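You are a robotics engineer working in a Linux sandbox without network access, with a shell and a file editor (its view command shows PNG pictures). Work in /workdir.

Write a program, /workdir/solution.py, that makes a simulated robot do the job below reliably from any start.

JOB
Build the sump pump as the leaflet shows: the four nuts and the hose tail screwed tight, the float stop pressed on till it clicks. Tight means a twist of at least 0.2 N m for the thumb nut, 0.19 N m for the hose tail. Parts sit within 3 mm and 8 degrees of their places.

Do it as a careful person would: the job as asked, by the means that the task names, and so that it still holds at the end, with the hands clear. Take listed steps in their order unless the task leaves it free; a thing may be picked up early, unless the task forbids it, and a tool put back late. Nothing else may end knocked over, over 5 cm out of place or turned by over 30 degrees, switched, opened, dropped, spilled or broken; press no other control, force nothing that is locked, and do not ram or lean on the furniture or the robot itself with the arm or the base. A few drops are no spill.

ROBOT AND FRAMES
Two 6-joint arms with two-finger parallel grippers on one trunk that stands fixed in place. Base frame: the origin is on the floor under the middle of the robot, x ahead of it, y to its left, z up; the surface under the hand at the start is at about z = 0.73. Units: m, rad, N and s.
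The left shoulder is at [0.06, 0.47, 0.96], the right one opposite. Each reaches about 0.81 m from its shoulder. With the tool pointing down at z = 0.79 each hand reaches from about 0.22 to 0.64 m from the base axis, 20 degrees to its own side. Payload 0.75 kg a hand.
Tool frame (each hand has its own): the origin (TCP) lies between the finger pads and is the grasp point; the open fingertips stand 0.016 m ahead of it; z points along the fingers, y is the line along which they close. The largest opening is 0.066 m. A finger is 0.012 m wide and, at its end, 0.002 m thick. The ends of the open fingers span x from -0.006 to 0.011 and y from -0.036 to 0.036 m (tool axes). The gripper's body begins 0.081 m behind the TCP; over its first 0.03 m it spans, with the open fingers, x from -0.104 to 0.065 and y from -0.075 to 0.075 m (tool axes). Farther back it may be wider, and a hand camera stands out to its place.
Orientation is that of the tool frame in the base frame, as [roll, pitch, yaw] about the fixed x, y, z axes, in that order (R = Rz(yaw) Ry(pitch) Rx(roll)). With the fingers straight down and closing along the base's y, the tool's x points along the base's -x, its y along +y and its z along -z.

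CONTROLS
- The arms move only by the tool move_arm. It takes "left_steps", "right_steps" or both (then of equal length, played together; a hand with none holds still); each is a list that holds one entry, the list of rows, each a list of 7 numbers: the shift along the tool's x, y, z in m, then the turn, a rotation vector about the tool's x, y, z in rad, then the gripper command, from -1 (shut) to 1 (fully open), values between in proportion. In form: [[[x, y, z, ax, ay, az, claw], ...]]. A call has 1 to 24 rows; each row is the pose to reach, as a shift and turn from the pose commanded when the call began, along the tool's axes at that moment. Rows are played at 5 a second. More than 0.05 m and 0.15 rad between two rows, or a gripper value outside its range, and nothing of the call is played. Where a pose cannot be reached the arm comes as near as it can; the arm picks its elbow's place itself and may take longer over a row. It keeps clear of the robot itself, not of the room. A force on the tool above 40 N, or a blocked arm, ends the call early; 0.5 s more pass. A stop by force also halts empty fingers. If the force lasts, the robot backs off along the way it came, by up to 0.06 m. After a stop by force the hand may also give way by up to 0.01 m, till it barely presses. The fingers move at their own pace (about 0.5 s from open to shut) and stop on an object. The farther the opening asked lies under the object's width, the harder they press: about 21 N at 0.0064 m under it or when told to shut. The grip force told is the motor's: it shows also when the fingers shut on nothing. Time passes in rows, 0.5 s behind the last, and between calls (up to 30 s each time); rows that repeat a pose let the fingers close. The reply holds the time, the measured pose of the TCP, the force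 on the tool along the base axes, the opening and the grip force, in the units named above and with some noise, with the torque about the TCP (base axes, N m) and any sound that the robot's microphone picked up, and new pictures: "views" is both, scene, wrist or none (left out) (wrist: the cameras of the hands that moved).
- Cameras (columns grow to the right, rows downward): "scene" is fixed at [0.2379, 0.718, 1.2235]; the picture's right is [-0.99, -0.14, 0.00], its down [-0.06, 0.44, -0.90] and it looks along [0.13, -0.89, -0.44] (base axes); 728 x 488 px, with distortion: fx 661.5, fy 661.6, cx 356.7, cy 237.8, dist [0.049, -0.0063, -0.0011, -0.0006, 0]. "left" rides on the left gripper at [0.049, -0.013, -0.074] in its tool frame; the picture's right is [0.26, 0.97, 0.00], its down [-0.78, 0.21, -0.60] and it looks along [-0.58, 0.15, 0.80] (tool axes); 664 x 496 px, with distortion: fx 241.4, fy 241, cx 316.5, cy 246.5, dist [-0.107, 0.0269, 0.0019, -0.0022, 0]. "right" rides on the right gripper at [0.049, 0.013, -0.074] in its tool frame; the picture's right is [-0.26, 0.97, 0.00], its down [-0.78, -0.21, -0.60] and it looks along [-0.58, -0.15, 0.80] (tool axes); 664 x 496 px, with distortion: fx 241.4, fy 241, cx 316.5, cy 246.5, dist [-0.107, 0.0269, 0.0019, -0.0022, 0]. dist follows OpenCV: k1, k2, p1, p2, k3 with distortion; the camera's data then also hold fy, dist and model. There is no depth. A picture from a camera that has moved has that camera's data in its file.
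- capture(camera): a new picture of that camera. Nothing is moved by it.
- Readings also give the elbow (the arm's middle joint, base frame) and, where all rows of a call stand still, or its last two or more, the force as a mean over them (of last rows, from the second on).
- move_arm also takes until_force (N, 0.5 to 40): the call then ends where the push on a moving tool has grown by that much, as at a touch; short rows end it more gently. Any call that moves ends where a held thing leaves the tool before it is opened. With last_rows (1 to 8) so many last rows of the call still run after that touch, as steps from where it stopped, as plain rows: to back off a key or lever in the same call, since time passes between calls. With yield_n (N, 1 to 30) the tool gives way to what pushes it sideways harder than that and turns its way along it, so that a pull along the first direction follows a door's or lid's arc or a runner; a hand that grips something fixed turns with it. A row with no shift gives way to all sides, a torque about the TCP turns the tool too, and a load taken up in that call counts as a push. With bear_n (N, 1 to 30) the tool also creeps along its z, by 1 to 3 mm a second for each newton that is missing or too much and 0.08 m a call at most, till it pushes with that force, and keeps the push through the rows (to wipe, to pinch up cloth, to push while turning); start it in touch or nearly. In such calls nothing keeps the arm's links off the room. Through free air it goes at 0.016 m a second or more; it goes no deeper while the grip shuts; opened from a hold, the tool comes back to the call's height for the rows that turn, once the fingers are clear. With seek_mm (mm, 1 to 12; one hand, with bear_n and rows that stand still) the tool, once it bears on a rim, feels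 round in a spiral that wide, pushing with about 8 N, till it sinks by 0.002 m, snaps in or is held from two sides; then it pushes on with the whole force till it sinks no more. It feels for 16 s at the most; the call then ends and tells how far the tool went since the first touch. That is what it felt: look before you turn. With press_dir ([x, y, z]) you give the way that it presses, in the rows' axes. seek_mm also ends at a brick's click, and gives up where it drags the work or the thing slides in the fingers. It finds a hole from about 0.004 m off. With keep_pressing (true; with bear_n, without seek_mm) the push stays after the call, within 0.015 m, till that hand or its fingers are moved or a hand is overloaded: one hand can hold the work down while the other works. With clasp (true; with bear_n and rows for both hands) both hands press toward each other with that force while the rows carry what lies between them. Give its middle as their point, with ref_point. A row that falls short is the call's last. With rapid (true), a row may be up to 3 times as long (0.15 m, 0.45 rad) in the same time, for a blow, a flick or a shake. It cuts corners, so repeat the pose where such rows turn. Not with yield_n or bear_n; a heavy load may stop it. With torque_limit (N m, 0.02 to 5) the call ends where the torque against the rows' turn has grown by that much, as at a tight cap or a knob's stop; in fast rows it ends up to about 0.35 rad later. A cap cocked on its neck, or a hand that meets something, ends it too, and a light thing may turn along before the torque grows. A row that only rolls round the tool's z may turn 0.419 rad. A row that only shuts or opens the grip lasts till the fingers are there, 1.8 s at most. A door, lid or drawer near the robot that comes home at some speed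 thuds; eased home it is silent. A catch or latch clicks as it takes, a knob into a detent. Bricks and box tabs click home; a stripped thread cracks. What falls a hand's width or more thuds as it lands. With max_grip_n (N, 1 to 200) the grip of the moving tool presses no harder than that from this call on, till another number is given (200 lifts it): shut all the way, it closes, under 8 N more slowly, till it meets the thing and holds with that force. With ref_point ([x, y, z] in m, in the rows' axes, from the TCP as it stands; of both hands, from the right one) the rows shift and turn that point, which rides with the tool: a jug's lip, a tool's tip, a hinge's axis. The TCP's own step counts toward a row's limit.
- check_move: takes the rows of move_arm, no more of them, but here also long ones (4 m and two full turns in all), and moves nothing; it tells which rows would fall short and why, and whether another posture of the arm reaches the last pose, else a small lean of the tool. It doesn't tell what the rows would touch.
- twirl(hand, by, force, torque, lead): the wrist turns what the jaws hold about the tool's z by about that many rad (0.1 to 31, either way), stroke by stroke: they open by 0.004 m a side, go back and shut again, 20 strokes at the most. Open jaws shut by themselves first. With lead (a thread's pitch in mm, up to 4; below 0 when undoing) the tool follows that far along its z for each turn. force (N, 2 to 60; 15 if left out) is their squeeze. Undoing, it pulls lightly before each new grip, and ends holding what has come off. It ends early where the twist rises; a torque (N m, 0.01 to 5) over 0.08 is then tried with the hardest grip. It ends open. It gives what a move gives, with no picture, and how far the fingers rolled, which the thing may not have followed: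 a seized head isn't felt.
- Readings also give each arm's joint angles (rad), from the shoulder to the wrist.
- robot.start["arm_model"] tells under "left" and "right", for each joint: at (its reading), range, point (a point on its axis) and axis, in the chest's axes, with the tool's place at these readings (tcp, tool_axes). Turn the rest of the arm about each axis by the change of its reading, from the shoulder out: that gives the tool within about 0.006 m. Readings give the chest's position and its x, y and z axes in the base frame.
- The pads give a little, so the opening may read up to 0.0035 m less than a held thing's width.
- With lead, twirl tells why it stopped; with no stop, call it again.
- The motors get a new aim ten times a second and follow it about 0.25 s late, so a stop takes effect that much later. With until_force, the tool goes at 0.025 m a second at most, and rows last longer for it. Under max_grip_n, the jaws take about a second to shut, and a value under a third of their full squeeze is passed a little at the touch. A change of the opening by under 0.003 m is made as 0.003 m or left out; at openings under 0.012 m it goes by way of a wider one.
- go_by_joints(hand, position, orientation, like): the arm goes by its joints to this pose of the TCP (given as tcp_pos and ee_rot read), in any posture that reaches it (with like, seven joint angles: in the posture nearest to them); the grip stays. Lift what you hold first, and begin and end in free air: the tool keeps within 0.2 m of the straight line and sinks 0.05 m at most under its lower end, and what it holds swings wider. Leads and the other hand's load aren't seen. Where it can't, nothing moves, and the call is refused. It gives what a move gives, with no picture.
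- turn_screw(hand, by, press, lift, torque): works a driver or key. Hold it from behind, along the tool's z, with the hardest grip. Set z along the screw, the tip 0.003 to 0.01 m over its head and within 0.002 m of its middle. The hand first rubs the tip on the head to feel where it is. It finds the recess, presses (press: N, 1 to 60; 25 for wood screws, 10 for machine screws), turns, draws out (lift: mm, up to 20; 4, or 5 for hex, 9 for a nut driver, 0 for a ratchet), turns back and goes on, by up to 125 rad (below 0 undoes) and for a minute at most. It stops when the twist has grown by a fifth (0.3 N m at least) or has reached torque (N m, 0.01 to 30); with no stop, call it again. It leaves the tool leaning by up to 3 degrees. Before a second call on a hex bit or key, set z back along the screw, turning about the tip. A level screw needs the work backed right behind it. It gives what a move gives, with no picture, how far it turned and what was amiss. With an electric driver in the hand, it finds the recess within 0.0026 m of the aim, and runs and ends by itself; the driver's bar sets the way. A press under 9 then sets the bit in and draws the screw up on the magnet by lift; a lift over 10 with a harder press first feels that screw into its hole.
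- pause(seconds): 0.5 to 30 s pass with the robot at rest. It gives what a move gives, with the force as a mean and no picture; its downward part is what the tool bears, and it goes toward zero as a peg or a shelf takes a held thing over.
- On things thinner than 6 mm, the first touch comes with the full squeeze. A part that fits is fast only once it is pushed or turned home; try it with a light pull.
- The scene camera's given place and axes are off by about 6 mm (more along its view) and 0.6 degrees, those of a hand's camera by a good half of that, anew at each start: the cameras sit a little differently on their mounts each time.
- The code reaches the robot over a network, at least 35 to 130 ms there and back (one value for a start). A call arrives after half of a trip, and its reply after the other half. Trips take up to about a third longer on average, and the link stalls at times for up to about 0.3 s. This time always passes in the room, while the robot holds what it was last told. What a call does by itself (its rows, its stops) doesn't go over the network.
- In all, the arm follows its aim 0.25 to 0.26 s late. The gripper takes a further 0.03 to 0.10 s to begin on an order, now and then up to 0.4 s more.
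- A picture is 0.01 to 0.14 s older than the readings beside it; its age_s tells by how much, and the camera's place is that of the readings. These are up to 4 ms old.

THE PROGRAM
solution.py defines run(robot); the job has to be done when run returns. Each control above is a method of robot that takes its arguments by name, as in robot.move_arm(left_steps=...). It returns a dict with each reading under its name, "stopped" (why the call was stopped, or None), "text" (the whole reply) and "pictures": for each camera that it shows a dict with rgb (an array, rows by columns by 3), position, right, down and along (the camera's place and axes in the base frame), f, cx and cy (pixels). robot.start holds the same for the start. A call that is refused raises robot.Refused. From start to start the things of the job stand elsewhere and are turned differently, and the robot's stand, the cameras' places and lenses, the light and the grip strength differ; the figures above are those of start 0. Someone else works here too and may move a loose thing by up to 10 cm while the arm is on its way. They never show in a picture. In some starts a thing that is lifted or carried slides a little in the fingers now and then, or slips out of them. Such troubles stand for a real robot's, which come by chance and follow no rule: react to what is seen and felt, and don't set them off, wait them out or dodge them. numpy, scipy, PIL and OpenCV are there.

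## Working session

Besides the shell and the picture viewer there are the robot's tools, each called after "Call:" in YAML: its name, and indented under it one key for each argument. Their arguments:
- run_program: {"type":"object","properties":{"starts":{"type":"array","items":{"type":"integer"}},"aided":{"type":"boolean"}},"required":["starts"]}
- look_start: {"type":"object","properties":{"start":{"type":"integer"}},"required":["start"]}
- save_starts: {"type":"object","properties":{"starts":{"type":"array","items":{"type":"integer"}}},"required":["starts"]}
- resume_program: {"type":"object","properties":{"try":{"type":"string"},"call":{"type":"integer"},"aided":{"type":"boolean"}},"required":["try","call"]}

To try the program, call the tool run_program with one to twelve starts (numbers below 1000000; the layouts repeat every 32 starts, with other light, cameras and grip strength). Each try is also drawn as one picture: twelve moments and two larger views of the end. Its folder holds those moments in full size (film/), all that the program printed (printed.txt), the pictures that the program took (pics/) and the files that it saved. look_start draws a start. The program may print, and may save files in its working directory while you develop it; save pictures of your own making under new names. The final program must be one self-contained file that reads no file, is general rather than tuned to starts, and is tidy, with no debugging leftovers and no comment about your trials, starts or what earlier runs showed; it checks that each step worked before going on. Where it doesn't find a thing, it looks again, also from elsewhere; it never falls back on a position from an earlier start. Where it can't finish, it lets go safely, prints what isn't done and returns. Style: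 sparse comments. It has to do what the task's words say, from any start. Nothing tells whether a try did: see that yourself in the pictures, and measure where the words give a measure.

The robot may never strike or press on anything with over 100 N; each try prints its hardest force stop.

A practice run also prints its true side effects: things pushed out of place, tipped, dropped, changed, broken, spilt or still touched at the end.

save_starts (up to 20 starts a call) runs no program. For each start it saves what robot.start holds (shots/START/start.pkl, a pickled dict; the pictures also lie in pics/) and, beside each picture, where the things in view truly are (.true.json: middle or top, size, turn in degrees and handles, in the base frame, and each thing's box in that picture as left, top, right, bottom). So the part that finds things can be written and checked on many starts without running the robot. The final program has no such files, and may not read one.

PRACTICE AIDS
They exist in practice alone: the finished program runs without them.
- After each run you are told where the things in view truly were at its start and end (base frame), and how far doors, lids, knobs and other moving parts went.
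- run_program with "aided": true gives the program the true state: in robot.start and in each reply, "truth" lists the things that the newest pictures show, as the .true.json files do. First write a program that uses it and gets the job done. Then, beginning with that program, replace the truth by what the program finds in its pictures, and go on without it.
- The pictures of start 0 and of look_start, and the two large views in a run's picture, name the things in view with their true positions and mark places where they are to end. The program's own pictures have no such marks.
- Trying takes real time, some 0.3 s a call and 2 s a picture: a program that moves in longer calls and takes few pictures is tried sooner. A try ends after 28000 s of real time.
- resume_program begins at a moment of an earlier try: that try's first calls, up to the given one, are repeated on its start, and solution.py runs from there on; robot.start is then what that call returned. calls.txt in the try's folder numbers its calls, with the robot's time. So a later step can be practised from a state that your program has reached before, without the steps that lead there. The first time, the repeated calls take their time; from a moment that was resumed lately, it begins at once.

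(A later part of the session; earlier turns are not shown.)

```bash
cd /workdir; cat src/a_geom.py src/b_shape.py src/c_vision.py
```

```text
import copy
import functools
import itertools

import cv2
import numpy as np
from scipy import ndimage
from scipy.optimize import least_squares
from scipy.spatial.transform import Rotation

MM = 0.001
DEG = np.pi / 180
X, Y, Z = np.eye(3)


class Trouble(Exception):
    """A step did not work as planned."""


# ---------------------------------------------------------------- geometry

def unit(v):
    v = np.asarray(v, float)
    return v / np.maximum(np.linalg.norm(v, axis=-1, keepdims=True), 1e-12)


def norm(v):
    return float(np.linalg.norm(v))


def rot(v):
    return cv2.Rodrigues(np.asarray(v, float).reshape(3))[0]


def rotvec(R):
    return Rotation.from_matrix(R).as_rotvec()


def pose(R=np.eye(3), p=(0, 0, 0)):
    T = np.eye(4)
    T[:3, :3], T[:3, 3] = R, p
    return T


def inv(T):
    return pose(T[:3, :3].T, -T[:3, :3].T @ T[:3, 3])


def apply(T, P):
    return np.asarray(P) @ T[:3, :3].T + T[:3, 3]


def shift(v):
    return pose(p=v)


def turn(v, about=(0, 0, 0)):
    R = rot(v)
    return pose(R, about - R @ about)


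def step(x):
    return pose(rot(x[3:]), x[:3])


def gap(A, B):
    """The step, in A's axes, that leads from pose A to pose B."""
    D = inv(A) @ B
    return np.r_[D[:3, 3], rotvec(D[:3, :3])]


def swing(a, b):
    """The shortest rotation vector that takes direction a to direction b."""
    c = np.cross(a, b)
    if norm(c) < 1e-9 and np.dot(a, b) < 0:
        return np.pi * unit(np.cross(a, [0.6, 0.48, 0.64]))
    return unit(c) * np.arctan2(norm(c), np.dot(a, b))


def angle(a, b):
    return norm(swing(a, b))


def wrap(a):
    return (a + np.pi) % (2 * np.pi) - np.pi


def heading(v):
    return np.arctan2(v[1], v[0])


# ---------------------------------------------------------------- shapes

class Shape:
    """A body made of upright tubes and blocks, with the edges that a camera can see of it. Built in mm."""

    def __init__(self):
        self.rings, self.walls, self.lines, self.tubes, self.blocks = [], [], [], [], []
        self.middle = np.zeros(3)
        self.cache = {}

    def ring(self, r, z, at=(0, 0), w=1.0):
        self.rings.append((*at, z, r, w))
        return self

    def wall(self, r, z0, z1, at=(0, 0), w=1.0, r1=None):
        self.walls.append((*at, z0, r, z1, r if r1 is None else r1, w))
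        return self

    def tube(self, r, z0, z1, bore=0.0, at=(0, 0)):
        self.tubes.append((*at, z0, z1, bore, r))
        return self

    def drum(self, r, z0, z1, bore=0.0, at=(0, 0), w=1.0, ends=(1, 1)):
        self.tube(r, z0, z1, bore, at).wall(r, z0, z1, at, w)
        for z, end in zip((z0, z1), ends):
            if end:
                self.ring(r, z, at, w * end)
                if bore:
                    self.ring(bore, z, at, w * end)
        return self

    def line(self, a, b, w=1.0):
        self.lines.append((*a, *b, w))
        return self

    def frame(self, at, half, z, w=1.0):
        c = [(at[0] + i * half[0], at[1] + j * half[1], z) for i, j in ((1, 1), (-1, 1), (-1, -1), (1, -1))]
        for k in range(4):
            self.line(c[k - 1], c[k], w)
        return self

    def block(self, at, half, z0, z1, yaw=0.0):
        self.blocks.append((*at, z0, z1, *half, yaw))
        return self

    def add(self, other, at=(0, 0, 0), w=1.0):
        x, y, z = at
        self.rings += [(np.add(e, (x, y, z, 0, 0)) * (1, 1, 1, 1, w)) for e in other.rings if w]
        self.walls += [(np.add(e, (x, y, z, 0, z, 0, 0)) * (1, 1, 1, 1, 1, 1, w)) for e in other.walls if w]
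        self.lines += [(np.add(e, (x, y, z, x, y, z, 0)) * (1, 1, 1, 1, 1, 1, w)) for e in other.lines if w]
        self.tubes += [np.add(e, (x, y, z, z, 0, 0)) for e in other.tubes]
        self.blocks += [np.add(e, (x, y, z, z, 0, 0, 0)) for e in other.blocks]
        return self

    def points(self, spacing):
        """Points along all edges; those of a wall lie on its axis, with its radius beside them."""
        P, tangent, radius, weight, curve = [], [], [], [], []

        def put(p, t, r, w):
            P.append(p)
            tangent.append(np.broadcast_to(t, p.shape))
            radius.append(np.broadcast_to(r, len(p)))
            weight.append(np.full(len(p), w))
            curve.append(np.full(len(p), len(curve)))

        def spread(length):
            n = max(1, int(length / spacing + 0.37))
            return (np.arange(n) + 0.5) / n

        for x, y, z, r, w in self.rings:
            a = 2 * np.pi * spread(max(2 * np.pi * r, 8 * spacing))
            c, s = np.cos(a), np.sin(a)
            put(np.c_[x + r * c, y + r * s, z + 0 * a], np.c_[-s, c, 0 * a], 0, w)
        for x, y, z0, r0, z1, r1, w in self.walls:
            u = spread(abs(z1 - z0) * 0.7)
            for side in (1, -1):
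                put(np.c_[x + 0 * u, y + 0 * u, z0 + u * (z1 - z0)], (side * (r1 - r0), 0, z1 - z0),
                    side * (r0 + u * (r1 - r0)), w)
        for *ends, w in self.lines:
            a, b = np.array(ends[:3]), np.array(ends[3:])
            put(a + spread(norm(b - a))[:, None] * (b - a), b - a, 0, w)
        P, tangent, radius, weight, curve = map(np.concatenate, (P, tangent, radius, weight, curve))
        return P * MM, unit(tangent), radius * MM, weight, curve

    def outline(self, eye, spacing):
        level = int(np.clip(round(2 * np.log2(spacing / MM)), -1, 5))
        if level not in self.cache:
            self.cache[level] = self.points(2 ** (level / 2))
        P, tangent, radius, weight, curve = self.cache[level]
        P, tangent, weight = P.copy(), tangent.copy(), weight.copy()
        k = radius != 0
        to_eye, r, t = eye - P[k], radius[k], tangent[k]
        flat = np.hypot(to_eye[:, 0], to_eye[:, 1]) + 1e-9
        flare = np.sign(r) * t[:, 0] / t[:, 2]
        c = (abs(r) + flare * to_eye[:, 2]) / flat
        a = heading(to_eye.T) + np.sign(r) * np.arccos(np.clip(c, -1, 1))
        out = np.c_[np.cos(a), np.sin(a), 0 * a]
        P[k] += out * abs(r)[:, None]
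        tangent[k] = out * flare[:, None] + Z
        weight[k] *= (abs(c) < 0.97) * np.minimum(1, 1.4 * flat / np.linalg.norm(to_eye, axis=1))
        return P, tangent, weight, curve

    def hides(self, eye, P, slack=0.25):
        """Which of the points the body hides from the eye."""
        P = P / MM
        D = eye / MM - P
        D[abs(D) < 1e-6] = 1e-6
        hidden = np.zeros(len(P), bool)
        (px, py, pz), (dx, dy, dz) = P.T[:, :, None], D.T[:, :, None]

        def slab(p, d, lo, hi, t0=0.0, t1=1.0):
            a, b = (lo + slack - p) / d, (hi - slack - p) / d
            return np.maximum(np.minimum(a, b), t0), np.minimum(np.maximum(a, b), t1)

        if self.tubes:
            x, y, z0, z1, bore, r = np.array(self.tubes).T
            t0, t1 = slab(pz, dz, z0, z1)
            a, b, c = dx * dx + dy * dy, (px - x) * dx + (py - y) * dy, (px - x) ** 2 + (py - y) ** 2
            t = np.minimum(np.maximum(-b / a, t0), t1)
            far = np.maximum((a * t0 + 2 * b) * t0, (a * t1 + 2 * b) * t1) + c
            hidden |= ((t0 < t1) & ((a * t + 2 * b) * t + c < (r - slack) ** 2) & (far > (bore + slack) ** 2)).any(1)
        if self.blocks:
            x, y, z0, z1, ha, hb, yaw = np.array(self.blocks).T
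            c, s = np.cos(yaw), np.sin(yaw)
            t0, t1 = slab(pz, dz, z0, z1)
            t0, t1 = slab((px - x) * c + (py - y) * s, dx * c + dy * s + 1e-9, -ha, ha, t0, t1)
            t0, t1 = slab((py - y) * c - (px - x) * s, dy * c - dx * s + 1e-9, -hb, hb, t0, t1)
            hidden |= (t0 < t1).any(1)
        return hidden

    def distance(self, P):
        """How far each point lies outside the body."""
        px, py, pz = (P / MM).T[:, :, None]
        sides = []
        if self.tubes:
            x, y, z0, z1, bore, r = np.array(self.tubes).T
            rho = np.hypot(px - x, py - y)
            sides.append([np.maximum(rho - r, np.where(bore > 0, bore, -r) - rho), np.maximum(z0 - pz, pz - z1)])
        if self.blocks:
            x, y, z0, z1, ha, hb, yaw = np.array(self.blocks).T
            c, s = np.cos(yaw), np.sin(yaw)
            sides.append([abs((px - x) * c + (py - y) * s) - ha, abs((py - y) * c - (px - x) * s) - hb,
                          np.maximum(z0 - pz, pz - z1)])
        d = [np.linalg.norm(np.maximum(s, 0), axis=0) + np.minimum(np.max(s, 0), 0) for s in sides]
        return np.hstack(d).min(1) * MM

    def skin(self):
        """Points spread over the body's surface, some 6 mm apart."""
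        if 'skin' not in self.cache:
            def span(a, b):
                return np.linspace(a, b, int(abs(b - a) / 7) + 2)
            P = [(x + u * np.cos(a), y + u * np.sin(a), z) for x, y, z0, z1, bore, r in self.tubes
                 for z in span(z0, z1) for u in (span(bore, r) if z in (z0, z1) else [r])
                 for a in np.linspace(0, 2 * np.pi, int(u) + 6, endpoint=False)]
            P += [rot(Z * yaw) @ (u, v, z) + (x, y, 0) for x, y, z0, z1, ha, hb, yaw in self.blocks
                  for u in span(-ha, ha) for v in span(-hb, hb) for z in (z0, z1)]
            self.cache['skin'] = np.array(P) * MM
        return self.cache['skin']

    def bounds(self):
        if 'bounds' not in self.cache:
            ends = [((x - r, y - r, z0), (x + r, y + r, z1)) for x, y, z0, z1, _, r in self.tubes]
            for x, y, z0, z1, ha, hb, yaw in self.blocks:
                a, b, _ = abs(rot(Z * yaw)) @ (ha, hb, 0)
                ends.append(((x - a, y - b, z0), (x + a, y + b, z1)))
            self.cache['bounds'] = np.min(ends, (0, 1)) * MM, np.max(ends, (0, 1)) * MM
        return self.cache['bounds']


def clearance(balls, things, limit=0.03):
    """The least gap between balls (x, y, z, radius) and things (shape, pose), up to the limit."""
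    for shape, T in things:
        P = apply(inv(T), balls[:, :3])
        lo, hi = shape.bounds()
        near = np.maximum(lo - P, P - hi).max(1) < balls[:, 3] + limit
        if near.any():
            limit = min(limit, (shape.distance(P[near]) - balls[near, 3]).min())
    return limit


def moved(T, balls):
    return np.c_[apply(T, balls[:, :3]), balls[:, 3]]


# ---------------------------------------------------------------- pictures

class View:
    """A picture, the pose of its camera and a mask of the pixels that nothing of the hand covers."""

    def __init__(self, pic, T=None):
        self.rgb = np.asarray(pic['rgb'])
        self.number = pic.get('number')  #D
        self.f = np.array([pic['f'], pic.get('fy', pic['f'])])
        self.c = np.array([pic['cx'], pic['cy']])
        self.dist = np.array(pic.get('dist', [0.0] * 5), float)
        u, _, v = np.linalg.svd(np.array([pic['right'], pic['down'], pic['along']], float).T)
        self.T = pose(u @ v, pic['position']) if T is None else T
        self.size = np.array(self.rgb.shape[1::-1])
        self.free = np.ones(self.rgb.shape[:2], np.uint8)
        self.tone = cv2.GaussianBlur(self.rgb.astype(np.float32), (0, 0), 0.6)

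    def lens(self, Q):
        z = np.maximum(Q[..., 2], 1e-4)
        x, y = np.clip(Q[..., 0] / z, -4, 4), np.clip(Q[..., 1] / z, -4, 4)
        k1, k2, p1, p2 = self.dist[:4]
        r2 = x * x + y * y
        s = 1 + r2 * (k1 + k2 * r2)
        return np.stack([x * s + 2 * p1 * x * y + p2 * (r2 + 2 * x * x),
                         y * s + 2 * p2 * x * y + p1 * (r2 + 2 * y * y)], -1) * self.f + self.c

    def project(self, P):
        return self.lens(apply(inv(self.T), P))

    def rays(self, uv):
        K = np.array([[self.f[0], 0, self.c[0]], [0, self.f[1], self.c[1]], [0, 0, 1]])
        n = cv2.undistortPointsIter(np.asarray(uv, float).reshape(-1, 1, 2), K, self.dist, None, None, (3, 30, 1e-6))
        return unit(np.c_[n[:, 0], np.ones(len(n))]) @ self.T[:3, :3].T

    def at_height(self, uv, z):
        r, eye = self.rays(uv), self.T[:3, 3]
        return eye + r * (z - eye[2]) / np.minimum(r[:, 2:], -1e-3)

    def shows(self, uv, margin=3):
        inside = ((uv >= margin) & (uv < self.size - 1 - margin)).all(-1)
        k = np.where(inside[..., None], uv + 0.5, 0).astype(int)
        return inside & (self.free[k[..., 1], k[..., 0]] > 0)


def sample(img, uv):
    flat = np.asarray(uv, np.float32).reshape(-1, 2)
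    n = len(flat)
    grid = np.resize(flat, (n // 512 + 1, 512, 2))
    out = cv2.remap(img, grid, None, cv2.INTER_LINEAR, borderMode=cv2.BORDER_REPLICATE)
    return out.reshape(-1, *img.shape[2:])[:n].reshape(*np.shape(uv)[:-1], *img.shape[2:])


class Edges:
    """The visible edge points of a shape at a pose, with the picture's edge strength across each of them."""

    def __init__(self, view, shape, T, reach, others=()):
        C = inv(view.T) @ T
        eye = inv(C)[:3, 3]
        P, tangent, weight, curve = shape.outline(eye, 3.0 * norm(eye - shape.middle) / view.f[0])
        Q = apply(C, P)
        uv = view.lens(Q)
        ok = view.shows(uv) & (Q[:, 2] > 0.01)
        self.total = weight.sum()
        ok[ok] = ~shape.hides(eye, P[ok])
        for other, To in others:
            O = inv(To) @ T
            ok[ok] = ~other.hides(apply(O, eye), apply(O, P[ok]))
        self.index = np.flatnonzero(ok)
        self.P, self.weight, self.curve, self.uv, Q = P[ok], weight[ok], curve[ok], uv[ok], Q[ok]
        slope = np.stack([view.lens(Q + 1e-5 * a) - self.uv for a in C[:3, :3].T], -1) / 1e-5
        along = unit(np.einsum('nij,nj->ni', slope, tangent[ok]))
        self.normal = along[:, ::-1] * [1, -1]
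        g = np.einsum('ni,nij->nj', self.normal, slope)
        self.J = np.c_[g, np.cross(self.P, g)]
        self.d = np.arange(-reach, reach + 0.1, 0.5)
        across = np.r_[self.d[0] - [1, 0.5], self.d, self.d[-1] + [0.5, 1]]
        grid = (self.uv[:, None, None] + across[:, None, None] * self.normal[:, None, None]
                + np.array([-2.0, -1, 0, 1, 2])[:, None] * along[:, None, None])
        tone = sample(view.tone, grid).mean(2) + 45
        tone /= tone.mean(1, keepdims=True)
        change = (tone[:, 4:] - tone[:, :-4] + 2 * (tone[:, 3:-1] - tone[:, 1:-3])) / 4
        grey = change.mean(-1)
        S = np.sqrt(grey ** 2 + 4 * ((change - grey[..., None]) ** 2).mean(-1)) * view.shows(grid[:, 2:-2, 2], 1)
        lo, mid, hi = S[:, :-2], S[:, 1:-1], S[:, 2:]
        contrast = mid / tone[:, 3:-3].mean(-1)
        self.peak = ((mid > lo) & (mid >= hi) & (lo > 0) & (hi > 0)) * contrast ** 2 / (contrast ** 2 + 0.03 ** 2)
        self.peak *= np.sqrt(mid / (ndimage.maximum_filter1d(S, 13, axis=1)[:, 1:-1] + 1e-9))
        self.where = self.d[1:-1] + 0.25 * (hi - lo) / np.maximum(2 * mid - lo - hi, 1e-9) * (self.peak > 0)

    def match(self, expected, spread):
        """Where each point's edge probably lies, and how sure that is."""
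        p = self.peak * np.exp(-0.5 * ((self.where - expected[:, None]) / spread) ** 2)
        s = p.sum(1)
        return (p * self.where).sum(1) / (s + 1e-9), s / (s + 0.15)

    def support(self, tolerance=0.8):
        if not len(self.P):
            return np.zeros(0)
        return (self.peak * np.exp(-0.5 * (self.where / tolerance) ** 2)).max(1)


class Fit:
    """A pose found in pictures: score is the mean support of its edges, count their number, cov its covariance."""

    def __init__(self, T, score, count, cov):
        self.T, self.score, self.count, self.cov = T, score, count, cov
        self.p, self.axis = T[:3, 3], T[:3, 2]


def fit(views, shape, T, sigma, spreads=(4, 2, 1), prior=None, others=()):
    """Lay a shape on the pictures' edges. sigma: how far each of its six freedoms may stray from the prior."""
    prior = T if prior is None else prior
    sigma = np.asarray(sigma, float)
    info = np.diag(sigma ** -2.0) if sigma.ndim == 1 else np.linalg.inv(sigma)
    H = info
    for spread in spreads:
        edges = [e for e in (Edges(v, shape, T, int(2.5 * spread + 2), others) for v in views) if len(e.P)]
        if not edges:
            break
        x, off = np.zeros(6), gap(prior, T)
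        for s in spread * np.array([1, 1, 0.85, 0.7, 0.6]):
            H, b = info.copy(), -info @ off
            for e in edges:
                d, sure = e.match(e.J @ x, s)
                w = e.weight * sure / (1 + s * s)
                H += e.J.T @ (e.J * w[:, None])
                b += e.J.T @ (w * d)
            x = np.linalg.solve(H, b)
        T = T @ step(x)
    edges = [Edges(v, shape, T, 4, others) for v in views]
    count = sum(e.weight.sum() for e in edges)
    return Fit(T, sum(e.weight @ e.support() for e in edges) / (count + 4), count, np.linalg.inv(H))
```

```bash
cd /workdir; cat src/d_kin.py src/e_hand.py
```

```text
# ---------------------------------------------------------------- kinematics

UPPER, CRANK, FORE, HAND = 0.30585, 0.19596, 0.3, 0.1997
LOW = np.array([-3.05, -1.81, 0.04, -3.05, -1.83, -3.05])
HIGH = np.array([3.05, 1.2217, 3.1, 3.05, 2.19, 3.05])
DOWN = np.diag([-1.0, 1, -1])


def links(shoulder, q):
    """The tool's pose, and a point on each joint's axis with that axis."""
    R0 = rot(Z * q[0])
    R2 = R0 @ rot(Y * (q[1] + q[2]))
    R3 = R2 @ rot(Z * q[3])
    R5 = R3 @ rot(Y * q[4]) @ rot(Z * q[5])
    elbow = shoulder + UPPER * R0 @ [np.sin(q[1] + CRANK), 0, np.cos(q[1] + CRANK)]
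    wrist = elbow + FORE * R2[:, 2]
    points = np.array([shoulder, shoulder, elbow, wrist, wrist, wrist])
    axes = np.array([Z, R0[:, 1], R0[:, 1], R2[:, 2], R3[:, 1], R5[:, 2]])
    return pose(R5, wrist + HAND * R5[:, 2]), points, axes


def jacobian(shoulder, q, point):
    _, points, axes = links(shoulder, q)
    return np.c_[np.cross(axes, point - points), axes].T


def solve(shoulder, T):
    """The joint angles for a tool pose, elbow up; None where the arm is too short."""
    w = T[:3, 3] - HAND * T[:3, 2] - shoulder
    c = (w @ w - UPPER ** 2 - FORE ** 2) / (2 * UPPER * FORE)
    if abs(c) >= 1:
        return None
    bend = np.arccos(c)
    lean = np.arctan2(np.hypot(w[0], w[1]), w[2]) - np.arctan2(FORE * np.sin(bend), UPPER + FORE * c)
    M = (rot(Z * heading(w)) @ rot(Y * (lean + bend))).T @ T[:3, :3]
    return np.array([heading(w), lean - CRANK, bend + CRANK, np.arctan2(M[1, 2], M[0, 2]),
                     np.arccos(np.clip(M[2, 2], -1, 1)), np.arctan2(M[2, 1], -M[2, 0])])


def reach(shoulder, T):
    """Joint angles for a tool pose that keep clear of the limits and of a straight elbow or wrist, or None."""
    q = solve(shoulder, T)
    if q is None or (q < LOW + 0.07).any() or (q > HIGH - [0.07, 0.0, 0.07, 0.07, 0.07, 0.07]).any():
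        return None
    return q if q[2] > CRANK + 0.25 and q[4] > 0.25 else None


# ---------------------------------------------------------------- the hand

OPEN = 0.0661
# Cross-sections of a finger: z, x from, x to, y from, y to (mm, y counted from the pad).
FINGER = np.array([(16.2, -2.3, 7.7, 0, 1.8), (-25, -15.7, 16.4, 3.5, 18.5), (-38, -22, 19, 4.5, 23),
                   (-50, -28, 29, 5, 24), (-62, -29, 30, 6, 25), (-72, -22, 23, 7, 25)])


def finger_corners(section, width, side):
    z, x0, x1, y0, y1 = section
    return np.array([(x, side * (width / MM / 2 + y), z) for x, y in ((x0, y0), (x1, y0), (x1, y1), (x0, y1))]) * MM


def finger_edges(width):
    shape = Shape()
    for side in (1, -1):
        tip, root = (finger_corners(s, width, side) / MM for s in FINGER[:2])
        shape.line(tip[0], tip[1]).line(tip[0], root[0]).line(tip[2], root[2])
    return shape


def finger_mask(view, tool, width):
    mask = np.zeros(view.rgb.shape[:2], np.uint8)
    for side, pair in itertools.product((1, -1), zip(FINGER, FINGER[1:])):
        P = np.vstack([finger_corners(s, width, side) for s in pair])
        P = P[:, None, None] + np.linspace(0, 1, 4)[:, None] * (P[None, :, None] - P[:, None, None])
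        uv = np.clip(view.project(apply(tool, P.reshape(-1, 3))), -2000, 2000)
        cv2.fillConvexPoly(mask, cv2.convexHull(np.round(uv).astype(np.int32)), 1)
    mask[-45:] = 1
    return mask


@functools.cache
def hand_balls(millimetres):
    """Balls that cover the hand at an opening."""
    balls = []
    for z, side in itertools.product((16.2, 12, 8, 3, -2, -8, -15, -23, -31, -39, -48, -58, -70), (1, -1)):
        c = finger_corners([np.interp(-z, -FINGER[:, 0], v) for v in FINGER.T], millimetres * MM, side)
        for a, b in zip(c, np.roll(c, 1, 0)):
            n = int(norm(b - a) / (0.004 + (16 - z) * 8e-5)) + 1
            balls += [(*(a + (b - a) * k / n) / MM, 0) for k in range(n)]
    balls += [(x, y, -95, 15) for x in (-11, 11) for y in range(-64, 65, 16)]
    balls += [(0, 0, z, 33) for z in range(-115, -230, -20)]
    balls += [(x, y, -84, 14) for x in (32, 52) for y in (-13, 13)]
    balls += [(x, y, z, 18) for x, z in ((-50, -122), (-72, -118), (-92, -104), (-95, -125)) for y in (-14, 14)]
    return np.array(balls) * MM


class Arm:
    """One arm. Poses are true poses: joint offsets and the camera's mount are corrected, friction is led."""

    def __init__(self, robot, name):
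        self.robot, self.name = robot, name
        start, side = robot.start, 1 if name == 'left' else -1
        self.shoulder = np.array(start['chest position']) + (0.06, 0.47 * side, 0)
        self.signs = np.array([-side, 1, 1, -side, 1, -side])
        self.offsets = np.zeros(6)
        # Where each joint rests beside its command after a move backward and after a move forward.
        self.lag = np.array([[6, 33, 17, 3, 3, 6], [-6, 8, 1, -3, -1, -6]]) * 1e-3
        self.way = np.ones(6, int)
        self.opening, self.command, self.load = OPEN, None, None
        self.read(start)
        self.mount = inv(self.T) @ View(start['pictures'][name]).T

    @property
    def q(self):
        return self.reading + self.offsets

    @property
    def T(self):
        return links(self.shoulder, self.q)[0]

    def read(self, reply):
        q = np.array(reply[self.name + '_joint angles'])[[0, 1, 3, 4, 5, 6]] * self.signs
        T = links(self.shoulder, q)[0]
        R = Rotation.from_euler('xyz', reply[self.name + '_ee_rot']).as_matrix()
        weight = np.array([6.0] * 3 + [1.2] * 3)
        J = jacobian(self.shoulder, q, T[:3, 3]) * weight[:, None]
        error = np.r_[reply[self.name + '_tcp_pos'] - T[:3, 3], rotvec(R @ T[:3, :3].T)] * weight
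        self.reading = self.aim = q + np.linalg.solve(J.T @ J + np.eye(6), J.T @ error)
        self.width, self.reply = reply[self.name + '_grip_width'], reply

    def sync(self):
        """Make the commanded pose known again by naming it outright."""
        q = np.clip(self.reading - self.lag.mean(0), LOW + 0.01, HIGH - 0.01)
        T = links(self.shoulder, q)[0]
        self.read(self.robot.go_by_joints(hand=self.name, position=T[:3, 3].tolist(),
                                          orientation=Rotation.from_matrix(T[:3, :3]).as_euler('xyz').tolist()))
        self.command = T

    def play(self, path, opening=None, touching=False, **options):
        """Move through joint angles in one call or a few. Returns why it ended early, or None."""
        if self.command is None:
            self.sync()
        self.opening = self.opening if opening is None else np.clip(opening, 0, OPEN)
        aim, poses, moving = self.aim, [self.command], np.zeros(6, bool)
        for q in np.asarray(path) - self.offsets:
            far = abs(q - aim) > 0.0012
            self.way, aim, moving = np.where(far, q > aim, self.way), np.where(far, q, aim), moving | far
            order = q - np.where(moving | touching, self.lag[self.way, range(6)], self.lag.mean(0))
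            order[1:3] = min(order[1], HIGH[1] - 0.003), max(order[2], CRANK + 0.15)
            last, x = poses[-1], gap(poses[-1], links(self.shoulder, order)[0])
            n = int(max(norm(x[:3]) / 0.048, norm(x[3:]) / 0.145)) + 1
            poses += [last @ step(x * k / n) for k in range(1, n + 1)]
        for k in range(1, len(poses), 24):
            rows = [[*gap(self.command, T).tolist(), float(2 * self.opening / OPEN - 1)] for T in poses[k:k + 24]]
            reply = self.robot.move_arm(**{self.name + '_steps': [rows]}, **options)
            self.read(reply)
            self.command = poses[k:k + 24][-1]
            note(self, reply)  #D
            if reply['stopped'] or 'out of reach' in reply['text']:
                self.command = None
                return reply['stopped'] or 'out of reach'
        if touching:
            self.aim = aim
        else:
            error = np.clip(self.reading - q, -0.02, 0.02) * moving
            self.lag[self.way, range(6)] += 0.35 * error
            self.lag[1 - self.way, range(6)] += 0.15 * error

    def line(self, T, start=None, pace=0.02):
        """Joint angles along a straight way to a pose; None if any of it is out of reach."""
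        start = self.T if start is None else start
        x = gap(start, T)
        n = int(max(norm(x[:3]) / pace, norm(x[3:]) / (4 * pace))) + 1
        path = [solve(self.shoulder, start @ step(x * k / n)) for k in range(1, n + 1)]
        return None if any(q is None for q in path) else path

    def go(self, T, opening=None, pace=0.02, hold=0, **options):
        path = self.line(T, pace=pace)
        if path is None:
            raise Trouble(f'the {self.name} arm cannot reach a pose')
        return self.play(path + path[-1:] * hold, opening, **options)

    def settle(self, T, point=(0, 0, 0), within=0.0004, tries=5):
        """Go to a pose and correct until a point of the hand is there."""
        for _ in range(tries):
            self.go(T)
            if norm((apply(self.T, point) - apply(T, point)) * (1, 1, 0.4)) < within:
                break

    def balls(self, width=None):
        """Balls that cover the hand and what it holds."""
        balls = hand_balls(int(round((self.opening if width is None else width) / MM)))
        if self.load:
            skin = apply(self.load.held, self.load.kind.shape.skin())
            balls = np.vstack([hand_balls(int(self.width / MM)), np.c_[skin, np.zeros(len(skin))]])
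        return balls

    def route(self, goal, things, margin=0.015):
        """A way for the joints that keeps the hand off the things, over higher and higher detours."""
        balls, ends = self.balls(), (self.q, goal)

        def room(q):
            return clearance(moved(links(self.shoulder, q)[0], balls), things, margin)

        def raised(q, height):
            T = shift(Z * height) @ links(self.shoulder, q)[0]
            inward = unit((self.shoulder - T[:3, 3]) * (1, 1, 0))
            for back in np.arange(0, 0.2, 0.005):
                up = reach(self.shoulder, shift(inward * back) @ T)
                if up is not None:
                    return up
            return q

        spots = [(links(self.shoulder, q)[0][:3, 3], room(q) - 0.003) for q in ends]
        top = max(p[2] for p, _ in spots)
        best = (-np.inf, None)
        for height in (None, 0, 0.02, 0.05, 0.08, 0.12, 0.17):
            stops = [] if height is None else [raised(q, top + height - p[2]) for q, (p, _) in zip(ends, spots)]
            stops, path = [ends[0], *stops, ends[1]], []
            for a, b in zip(stops, stops[1:]):
                x = gap(links(self.shoulder, a)[0], links(self.shoulder, b)[0])
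                n = int(max(norm(x[:3]) / 0.012, abs(b - a).max() / 0.06)) + 1
                path += [a + (b - a) * k / n for k in range(1, n + 1)]
            worst = 0
            for q in path:
                p = links(self.shoulder, q)[0][:3, 3]
                need = min(margin, *(gap0 + 0.15 * norm(p - p0) for p0, gap0 in spots))
                worst = min(worst, room(q) - need)
                if worst < best[0]:
                    break
            best = max(best, (worst, path), key=lambda b: b[0])
            if worst == 0:
                break
        if best[0] < -0.01:
            raise Trouble(f'the {self.name} arm finds no free way')
        return best[1]

    def travel(self, T, things, opening=None, margin=0.015):
        goal = solve(self.shoulder, T)
        if goal is None:
            raise Trouble(f'the {self.name} arm cannot reach a pose')
        if opening is not None and opening > self.opening:
            self.opening = opening
        path = self.route(goal, things, margin)
        n = len(path)
        rows = [path[k] for k in range(n) if k < 1 or k >= n - 2 or (n - k) % 2 == 0]
        if self.play(rows + path[-1:], opening):
            raise Trouble(f'the {self.name} arm was stopped on its way')

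    def viewpoint(self, point, things, distance, along=-Z, margin=0.02, spins=range(0, 360, 20), spot=(0, -0.5)):
        """The handiest tool pose that shows a point above the fingers from about this direction, or None."""
        ray = self.mount[:3, :3] @ unit([*spot, 1])
        out = unit((point - self.shoulder) * (1, 1, 0))
        q0, options = self.q, []
        for lean, spin in itertools.product((0, 0.15, 0.3, 0.5, 0.75), spins):
            v = unit(along + lean * out)
            R = rot(v * spin * DEG) @ rot(swing(-Z, v)) @ rot(Z * heading(out)) @ DOWN @ rot(swing(ray, Z))
            T = pose(R, point - v * distance - R @ self.mount[:3, 3])
            q = reach(self.shoulder, T)
            if q is not None:
                options.append((5 * lean + 0.3 * abs(q - q0).max() + 0.3 * abs(q[3]), T))
        for _, T in sorted(options, key=lambda o: o[0]):
            if clearance(moved(T, self.balls()), things) > margin:
                return T

    def picture(self):
        view = View(self.robot.capture(camera=self.name)['pictures'][self.name], self.T @ self.mount)
        view.arm, view.reading, view.width = self, self.reading, self.width
        view.fingers = finger_mask(view, self.T, self.width)
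        view.free = 1 - cv2.dilate(view.fingers, np.ones((5, 5), np.uint8))
        return view

    def find_fingers(self, view):
        """Correct the camera's mount by where the fingertips show."""
        bare = copy.copy(view)
        bare.T, bare.free = self.mount, np.ones_like(view.free)
        shape, sigma = finger_edges(view.width), [0.005] * 3 + [0.004] * 3
        best = max((fit([bare], shape, shift(d), sigma, (12, 8, 5, 3, 2, 1, 1), np.eye(4))
                    for d in np.vstack([np.zeros(3), np.eye(3), -np.eye(3)]) * 0.005), key=lambda f: f.score)
        if best.score > 0.7:
            self.mount = inv(best.T) @ self.mount
        return best.score > 0.7
```

```bash
cd /workdir; cat src/f_parts.py src/g_scene.py src/h_bench.py
```

```text
# ---------------------------------------------------------------- the pump's parts

TABLE, BOARD, PLATE = 0.730, 0.742, 0.754
STUDS = [(47, 47), (-47, 47), (-47, -47), (47, -47)]
ROD = (-98, 0)


def foot_shape():
    s = Shape().block((-5, 0), (120, 68), -12, 0).frame((-5, 0), (119.4, 67.4), -0.8, 0.5)
    s.frame((0, -56), (30.2, 6.1), 0.1).frame((90, -34), (18.1, 6.1), 0.1)
    s.tube(24.6, 0, 17.2, 4.4).ring(24.6, 17.2).ring(4.4, 17.2)
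    for at in STUDS:
        s.drum(7.8, 0, 17.2, at=at).drum(2.7, 17.2, 59.5, at=at, ends=(0, 0)).ring(2, 60.7, at)
    s.drum(9, 0, 7, at=ROD).drum(4, 7, 82, at=ROD, ends=(0, 0.5)).drum(2.8, 82, 92, at=ROD, ends=(0, 1))
    return s


FOOT = foot_shape()


# ---------------------------------------------------------------- finding things

class Plan:
    """A picture redrawn as seen from straight above, true to scale at one height."""

    def __init__(self, view, z, pitch, slant=50 * DEG):
        eye = view.T[:3, 3]
        half = (eye[2] - z) * np.tan(slant)
        self.z, self.pitch, self.corner = z, pitch, eye[:2] - half
        u = np.arange(0, 2 * half, pitch)
        P = np.stack([*np.meshgrid(u + self.corner[0], u + self.corner[1]), np.full((len(u), len(u)), z)], -1)
        Q = apply(inv(view.T), P)
        uv = view.lens(Q).astype(np.float32)
        self.seen = view.shows(uv) & (Q[..., 2] > 0.02) & (np.linalg.norm(P[..., :2] - eye[:2], axis=-1) < half)
        self.rgb = cv2.remap(view.tone, uv, None, cv2.INTER_LINEAR)

    def point(self, row, column):
        return np.array([*(self.corner + np.array([column, row]) * self.pitch), self.z])


def foot_guesses(view):
    """Poses at which a dark plate with the foot's two white labels might lie."""
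    plan = Plan(view, PLATE, 0.003, 58 * DEG)
    tone = np.log(plan.rgb + 20)
    dark = -tone.mean(-1) - 0.7 * (tone[..., 0] - tone[..., 2])
    dark = ((dark - dark[plan.seen].mean()) * plan.seen).astype(np.float32)
    u, v = np.meshgrid(*[np.arange(-50, 51) * 3.0] * 2)
    guesses = []
    for yaw in np.arange(0, 360, 6) * DEG:
        x, y = u * np.cos(yaw) + v * np.sin(yaw), v * np.cos(yaw) - u * np.sin(yaw)

        def inside(at, half):
            return np.maximum(abs(x - at[0]) - half[0], abs(y - at[1]) - half[1])
        edge = inside((-5, 0), (120, 68))
        label = np.minimum(inside((0, -56), (30, 6)), inside((90, -34), (18, 6)))
        parts = (edge < 0) & (edge > -15) & (label > 0), (edge > 0) & (edge < 15), (label > 2) & (label < 7), label < 0
        kernel = sum(w * m / m.sum() for w, m in zip((1, -1, 0.6, -0.6), parts))
        match = cv2.filter2D(dark, -1, kernel.astype(np.float32), borderType=cv2.BORDER_CONSTANT)
        guesses.append((match.max(), pose(rot(Z * yaw), plan.point(*np.unravel_index(match.argmax(), match.shape)))))
    return sorted(guesses, key=lambda g: -g[0])[:3]


def calibrate(arms, foot, sights):
    """Joint offsets of both arms and the foot's pose that agree best with sights (view, foot in camera, cov)."""
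    roots = [np.linalg.cholesky(np.linalg.inv(4 * cov + np.diag([0.0003] * 3 + [0.002] * 3) ** 2)).T
             for _, _, cov in sights]
    sigma = np.array([0.1, 0.1, 0.001, 0.004, 0.004, 1] + [0.01, 0.01, 0.015, 0.04, 0.04, 0.04] * 2)
    level = pose(rot(Z * heading(foot[:3, 0])), [*foot[:2, 3], PLATE])

    def errors(x):
        offsets = dict(zip(arms, x[6:].reshape(2, 6)))
        F = level @ step(x[:6])
        return np.concatenate([x / sigma] + [
            root @ gap(F, links(v.arm.shoulder, v.reading + offsets[v.arm])[0] @ v.arm.mount @ seen)
            for (v, seen, _), root in zip(sights, roots)])

    x = np.concatenate([np.zeros(6)] + [arm.offsets for arm in arms])
    x = least_squares(errors, x, x_scale=sigma, loss='soft_l1', f_scale=2, max_nfev=12).x
    for arm, offsets in zip(arms, x[6:].reshape(2, 6)):
        arm.offsets = offsets
    log('calib', len(sights), x[:6] * 1e3, x[6:] / DEG, 'rms', float(errors(x)[18:].std()))  #D
    return level @ step(x[:6])


def refresh(view):
    view.T = links(view.arm.shoulder, view.reading + view.arm.offsets)[0] @ view.arm.mount


# ---------------------------------------------------------------- the bench

class Bench:
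    """The two arms and what is known about the things in front of them."""

    def __init__(self, robot):
        self.robot = robot
        self.arms = [Arm(robot, 'right'), Arm(robot, 'left')]
        self.foot, self.sights = None, []
        self.unknown = [(Shape().block((450, 0), (400, 900), 0, 850), np.eye(4)), self.leaflet(0.66)]

    @staticmethod
    def leaflet(x, y=0.0, yaw=0.0):
        return Shape().block((100, 0), (100, 900), -50, 320), pose(rot(Z * yaw) @ rot(Y * 0.4), (x, y, TABLE))

    def things(self, but=()):
        return self.unknown

    def use(self, arm):
        """Get the other arm out of this one's way."""
        for other in self.arms:
            if other is not arm:
                self.park(other)
        return arm

    def park(self, arm):
        T = pose(DOWN, arm.shoulder + (0.27, 0, 0.02))
        if norm(arm.T[:3, 3] - T[:3, 3]) > 0.03:
            arm.travel(T, self.things())

    def look(self, arm, point, distance, along=-Z, **options):
        T = arm.viewpoint(point, self.things(), distance, along, **options)
        if T is not None:
            self.use(arm).travel(T, self.things())
            return arm.picture()

    def nearest(self, point):
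        return min(self.arms, key=lambda arm: norm(point - arm.shoulder))

    def sight_foot(self, view):
        """Find the foot in a picture and improve the arms' calibration by it."""
        known = self.foot is not None and any(v.arm is view.arm for v, _, _ in self.sights)
        starts = [self.foot] if known else [T for _, T in foot_guesses(view)]
        best = max((fit([view], FOOT, T, [0.02] * 3 + [0.06] * 3, (8, 6, 4, 2, 1, 1)) for T in starts),
                   key=lambda f: f.score)
        log('foot', view.arm.name, best.score, best.count)  #D
        if best.score > 0.55 and best.count > 170:
            self.sights.append((view, inv(view.T) @ best.T, best.cov))
            self.foot = calibrate(self.arms, best.T if self.foot is None else self.foot, self.sights)
            return True

    def calibrate(self):
        for arm in self.arms:
            spots = [(0.42, -0.08), (0.42, 0.04), (0.42, -0.22), (0.32, -0.08), (0.52, -0.08), (0.42, 0.2)]
            view, fingers, foot = arm.picture(), False, False
            for spot in spots:
                if view:
                    fingers = fingers or arm.find_fingers(view)
                    refresh(view)
                    foot = foot or (fingers and self.sight_foot(view))
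                if foot:
                    break
                view = self.look(arm, np.array([*spot, PLATE]), 0.3)
            else:
                raise Trouble('the pump foot was not found')
            out = unit((self.foot[:3, 3] - arm.shoulder) * (1, 1, 0))
            for spin, along in ((0, 0.5 * out), (90, 0.5 * np.cross(Z, out)), (150, 0 * out), (-90, 0.4 * out)):
                view = self.look(arm, self.foot[:3, 3], 0.24, along - Z, spins=(spin, spin - 30, spin + 30))
                if view:
                    self.sight_foot(view)

    def survey(self):
        views = []
        for k, y in enumerate((0.32, 0.12, -0.1, -0.31, -0.52)):
            for x in (0.29, 0.44, 0.59)[::1 if k % 2 else -1]:
                point = np.array([x, y, BOARD])
                views.append(self.look(self.nearest(point), point, 0.25))
        return [v for v in views if v]
```

```bash
cd /workdir; cat dev/lib.py dev/xarm.py dev/hooks.py dev/rec.py dev/mont.py tools_truth.py
```

```text
import glob,json,pickle,sys,os,time
from PIL import Image,ImageDraw
for _f in sorted(glob.glob('/workdir/src/*.py')): exec(compile(open(_f).read(),_f,'exec'))
sys.path.insert(0,'/workdir/dev')
from mont import mont,zoom
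np.set_printoptions(precision=2,suppress=True,linewidth=200)
def loadpic(path):
    p=json.load(open(path.replace('.png','.json'))); p['rgb']=np.array(Image.open(path).convert('RGB')); return p
def load(path): 
    v=View(loadpic(path)); v.path=path; return v
def overlay(view,items,box=None,s=3,gain=1.3,pad=12,others=()):
    E=[Edges(view,sh,T,4,others) for sh,T in items]
    if box is None:
        uv=np.concatenate([e.uv for e in E]+[view.project(items[0][1][:3,3])[None]]); box=(*np.maximum(uv.min(0)-pad,0).astype(int),*np.minimum(uv.max(0)+pad,view.size).astype(int))
    box=tuple(int(b) for b in box)
    if s is None or s>20: s=max(1,int((s or 400)/max(box[2]-box[0],box[3]-box[1])))
    im=zoom(view.rgb,box,s,None,gain,step=1000); d=ImageDraw.Draw(im)
    for e in E:
        for (u,v),q,w in zip((e.uv+.5-box[:2])*s,e.support(),e.weight):
            if w>0.05: d.rectangle([u-.5,v-.5,u+.5,v+.5],fill=(0,255,0) if q>.4 else (255,0,255))
    return np.array(im)
def refine(make,g,obs,free,sigma,iters=8,spreads=None,gs=2.,verbose=True):
    """obs: list of [view,T]; g dict of geometry"""
    g0=dict(g); g=dict(g)
    for it in range(iters):
        s=(spreads or [2,1.5,1.2,1,1,.8,.8,.8,.8,.8,.8,.8])[it]
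        sh=make(**g); var=[make(**{**g,k:g[k]+1e-4}) for k in free]
        n=len(free)+6*len(obs); H=np.zeros((n,n)); b=np.zeros(n); sc=[]
        for i,(v,T) in enumerate(obs):
            e=Edges(v,sh,T,int(2.5*s+2)); C=inv(v.T)@T; eye=inv(C)[:3,3]; sp=3.0*norm(eye-sh.middle)/v.f[0]
            J=np.zeros((len(e.P),n))
            for j,u in enumerate(var):
                P=u.outline(eye,sp)[0]
                if len(P)==len(sh.outline(eye,sp)[0]): J[:,j]=((P[e.index]-e.P)*e.J[:,:3]).sum(1)/1e-4
            o=len(free)+6*i; J[:,o:o+6]=e.J
            d,sure=e.match(np.zeros(len(e.P)),s); w=e.weight*sure
            H+=J.T@(J*w[:,None]); b+=J.T@(w*d); H[o:o+6,o:o+6]+=np.diag(np.asarray(sigma)**-2.); sc.append(e.weight@e.support()/e.weight.sum())
        for j,k in enumerate(free): H[j,j]+=gs**-2; b[j]-=(g[k]-g0[k])*gs**-2
        x=np.linalg.solve(H,b)
        for j,k in enumerate(free): g[k]+=x[j]
        for i,o in enumerate(obs): o[1]=o[1]@step(x[len(free)+6*i:][:6])
    if verbose:
        sd=np.sqrt(np.diag(np.linalg.inv(H))); print(', '.join(f'{k}={g[k]:.2f}({sd[j]:.2f})' for j,k in enumerate(free))); print('scores',np.array(sc))
    return g
def dark_fingers(v):
    m=np.ones(v.rgb.shape[:2],np.uint8)
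    poly=[[(0,345),(241,217),(255,236),(225,430),(200,496),(0,496)],[(386,180),(664,204),(664,496),(500,496),(495,420),(387,208)],[(0,470),(664,455),(664,496),(0,496)]]
    if 'left' in v.path: poly=[[(0,215),(241,187),(240,218),(135,450),(130,496),(0,496)],[(391,240),(401,226),(664,352),(664,496),(440,496),(420,430)],[(0,455),(664,470),(664,496),(0,496)]]
    for p in poly: cv2.fillPoly(m,[np.array(p)],0)
    v.free=cv2.erode(m,np.ones((7,7),np.uint8)); return v
exec(open('/workdir/dev/lib.py').read())
from rec import *
SH={'left':np.array([.06,.47,.96]),'right':np.array([.06,-.47,.96])}
def readT(r,n): return pose(Rotation.from_euler('xyz',r[n+'_ee_rot']).as_matrix(),r[n+'_tcp_pos'])
def readq(r,n):
    q=np.array(r[n+'_joint angles'])[[0,1,3,4,5,6]]
    return q*([-1,1,1,-1,1,-1] if n=='left' else 1)
def okq(q): return q is not None and (q>LOW+.03).all() and (q<HIGH-.03).all() and q[2]>.4 and q[4]>.25
class XArm:
    def __init__(s,robot,n): s.r=robot; s.n=n; s.sh=SH[n]; s.last=robot.start; s.T=readT(s.last,n); s.g=1.
    def sync(s,T):
        s.r.tag=(s.n,T); s.last=s.r.go_by_joints(hand=s.n,position=T[:3,3].tolist(),orientation=Rotation.from_matrix(T[:3,:3]).as_euler('xyz').tolist()); s.T=T
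    def rows(s,P,g=None,**kw):
        s.g=s.g if g is None else g
        s.r.tag=(s.n,P[-1])
        s.last=s.r.move_arm(**{s.n+'_steps':[[[*gap(s.T,T).tolist(),s.g] for T in P]]},**kw); s.T=P[-1]
        ex=[l for l in s.last['text'].split('\n') if not l.startswith(('left_','right_','chest','t:','left joints','right joints'))]
        if ex: print('   !!',ex)
    def go(s,T,g=None,hold=0,st=.04,n=1,**kw):
        x=gap(s.T,T); n=max(n,int(np.ceil(max(norm(x[:3])/st,norm(x[3:])/.14))))
        P=[s.T@step(x*k/n) for k in range(1,n+1)]+[T]*hold
        while len(P)>24: s.rows(P[:20]); P=P[20:]
        s.rows(P,g,**kw)
    def show(s,tag=''):
        l=s.last; M=readT(l,s.n)
        print(tag,'t',l['t'],'err',((M-s.T)[:3,3]*1e3).round(1),'dq',((solve(s.sh,M)-solve(s.sh,s.T))*1e3).round(1),'F',l[s.n+'_wrist_force'],'M',l[s.n+'_moment'],'w',l[s.n+'_grip_width'],l[s.n+'_grip_force'])
exec(open('/workdir/dev/hooks.py').read())
class FakeRobot:
    def __init__(s,start): s.start=start
def startviews(s):
    d=pickle.load(open(f'/workdir/shots/{s}/start.pkl','rb')); out=[]
    for n in SH:
        R=FakeRobot(d); R.capture=lambda camera:d; a=Arm(R,n); v=a.picture(); a.find_fingers(v); out.append(a.picture())
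    return out
def packview(v):
    return dict(n=v.arm.name,number=v.number,T=v.T,reading=v.reading,width=v.width,mount=v.arm.mount,offsets=v.arm.offsets.copy())
def unpack(run,p):
    files=sorted(glob.glob(run+f"/pics/*_{p['n']}.png"),key=lambda a:int(a.split('/')[-1].split('_')[0]))
    path=files[p['number']]; v=View(loadpic(path),p['T']); v.path=path; v.width=p['width']; v.tool=p['T']@inv(p['mount'])
    v.fingers=finger_mask(v,v.tool,v.width); v.free=1-cv2.dilate(v.fingers,np.ones((5,5),np.uint8)); return v
def mosaic(views,z=.745,pitch=.001):
    xs=np.arange(.75,.18,-pitch); ys=np.arange(.48,-.72,-pitch); P=np.stack([*np.meshgrid(xs,ys,indexing='ij'),np.full((len(xs),len(ys)),z)],-1)
    out=np.zeros(P.shape[:2]+(3,),np.uint8); best=np.full(P.shape[:2],9.); cnt=np.zeros(P.shape[:2])
    for v in views:
        uv=v.project(P).astype(np.float32); d=np.linalg.norm(P-v.T[:3,3],axis=-1); ok=v.shows(uv,10)&(apply(inv(v.T),P)[...,2]>0.03); c=d*d/(v.T[2,3]-z); m=ok&(c<best); best[m]=c[m]; out[m]=cv2.remap(v.rgb,uv,None,1)[m]; cnt+=ok&(c<.45)
    return out,best,cnt
import time as _time
_LOG=[None]; _T0=_time.time()
def log(*a):
    if _LOG[0] is None: _LOG[0]=open('log.txt','w')
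    r=_ROBOT[0]
    f=lambda x: (np.array2string(x,precision=1,suppress_small=True,max_line_width=300,separator=',').replace(' ','') if isinstance(x,np.ndarray) else f'{x:.2f}' if isinstance(x,float) else str(x))
    print(f'[{r.calls if r else 0}]',*map(f,a),file=_LOG[0],flush=True)
_ROBOT=[None]
def note(arm,reply):
    ex=[l for l in reply['text'].split('\n') if not l.startswith(('left_','right_','chest','t:','left joints','right joints','left:','right:')) and l.strip()]
    if ex or reply['stopped']: log('   !!',arm.name,reply['stopped'],ex)
def devrobot(robot):
    r=Rec(robot); _ROBOT[0]=r; return r
import pickle
class Rec:
    """logs all calls; pictures are referenced by their number per camera"""
    def __init__(s,robot):
        s.robot=robot; s.Refused=robot.Refused; s.start=robot.start; s.n={}; s.f=open('log.pkl','wb'); s.calls=0; s.tag=None; s.put('start',{},robot.start)
    def put(s,name,kw,r):
        d={k:v for k,v in r.items() if k!='pictures'}; d['pics']={}
        for c,p in (r.get('pictures') or {}).items():
            d['pics'][c]=s.n.get(c,0); p['number']=s.n.get(c,0); s.n[c]=s.n.get(c,0)+1
        pickle.dump((name,kw,d,s.tag),s.f); s.f.flush()
    def __getattr__(s,name):
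        def f(**kw):
            r=getattr(s.robot,name)(**kw); s.calls+=1; s.put(name,kw,r); return r
        return f
def readlog(d):
    import glob
    L=[]; f=open(d+'/log.pkl','rb'); files={c:sorted(glob.glob(d+f'/pics/*_{c}.png'),key=lambda a:int(a.split('/')[-1].split('_')[0])) for c in('left','right','scene')}
    while True:
        try: L.append(pickle.load(f))
        except EOFError: break
        L[-1][2]['files']={c:files[c][k] for c,k in L[-1][2]['pics'].items() if k<len(files[c])}
    return L
import sys
from PIL import Image, ImageDraw
def mont(files,out,cols=3,crop=None,scale=1,gain=1.):
    ims=[Image.open(f).convert('RGB') if isinstance(f,str) else Image.fromarray(f) for f in files]
    if crop: ims=[i.crop(crop) for i in ims]
    if scale!=1: ims=[i.resize((int(i.width*scale),int(i.height*scale)),Image.LANCZOS) for i in ims]
    if gain!=1: ims=[i.point(lambda v:255*(v/255)**(1/gain)) for i in ims]
    w=max(i.width for i in ims);h=max(i.height for i in ims)
    m=Image.new('RGB',(w*cols,h*((len(ims)+cols-1)//cols)))
    for k,i in enumerate(ims):
        if isinstance(files[k],str): ImageDraw.Draw(i).text((3,3),files[k].split('/')[-1],fill=(0,255,255))
        m.paste(i,((k%cols)*w,(k//cols)*h))
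    m.save(out)
def zoom(f,box,s,out,gain=1.3,step=10):
    i=(Image.open(f).convert('RGB') if isinstance(f,str) else Image.fromarray(f)).crop(box); i=i.resize((i.width*s,i.height*s),Image.BICUBIC).point(lambda v:255*(v/255)**(1/gain))
    d=ImageDraw.Draw(i)
    for x in range(-(-box[0]//step)*step,box[2],step):
        X=(x+.5-box[0])*s; d.line([X,0,X,5],fill=(0,255,255)); 
        if x%(2*step)==0: d.text((X+2,4),str(x),fill=(0,255,255))
    for y in range(-(-box[1]//step)*step,box[3],step):
        Y=(y+.5-box[1])*s; d.line([0,Y,5,Y],fill=(0,255,255)); 
        if y%(2*step)==0: d.text((6,Y-5),str(y),fill=(0,255,255))
    if out: i.save(out)
    return i
import json,glob,sys
def truth(s):
    d={}
    for c in ('scene','right','left'):
        for t in json.load(open(f'shots/{s}/pics/000_{c}.true.json'))['things']:
            d[(t['name'],tuple(t['centre']))]=t
    return list(d.values())
if __name__=='__main__':
  for s in sys.argv[1:]:
    print('--',s)
    for t in truth(s): print('  ',t['name'],t['centre'],t['size'],t['yaw'],t['tilt'],{k:v for k,v in t.items() if k not in('name','centre','size','yaw','tilt','box')})
```

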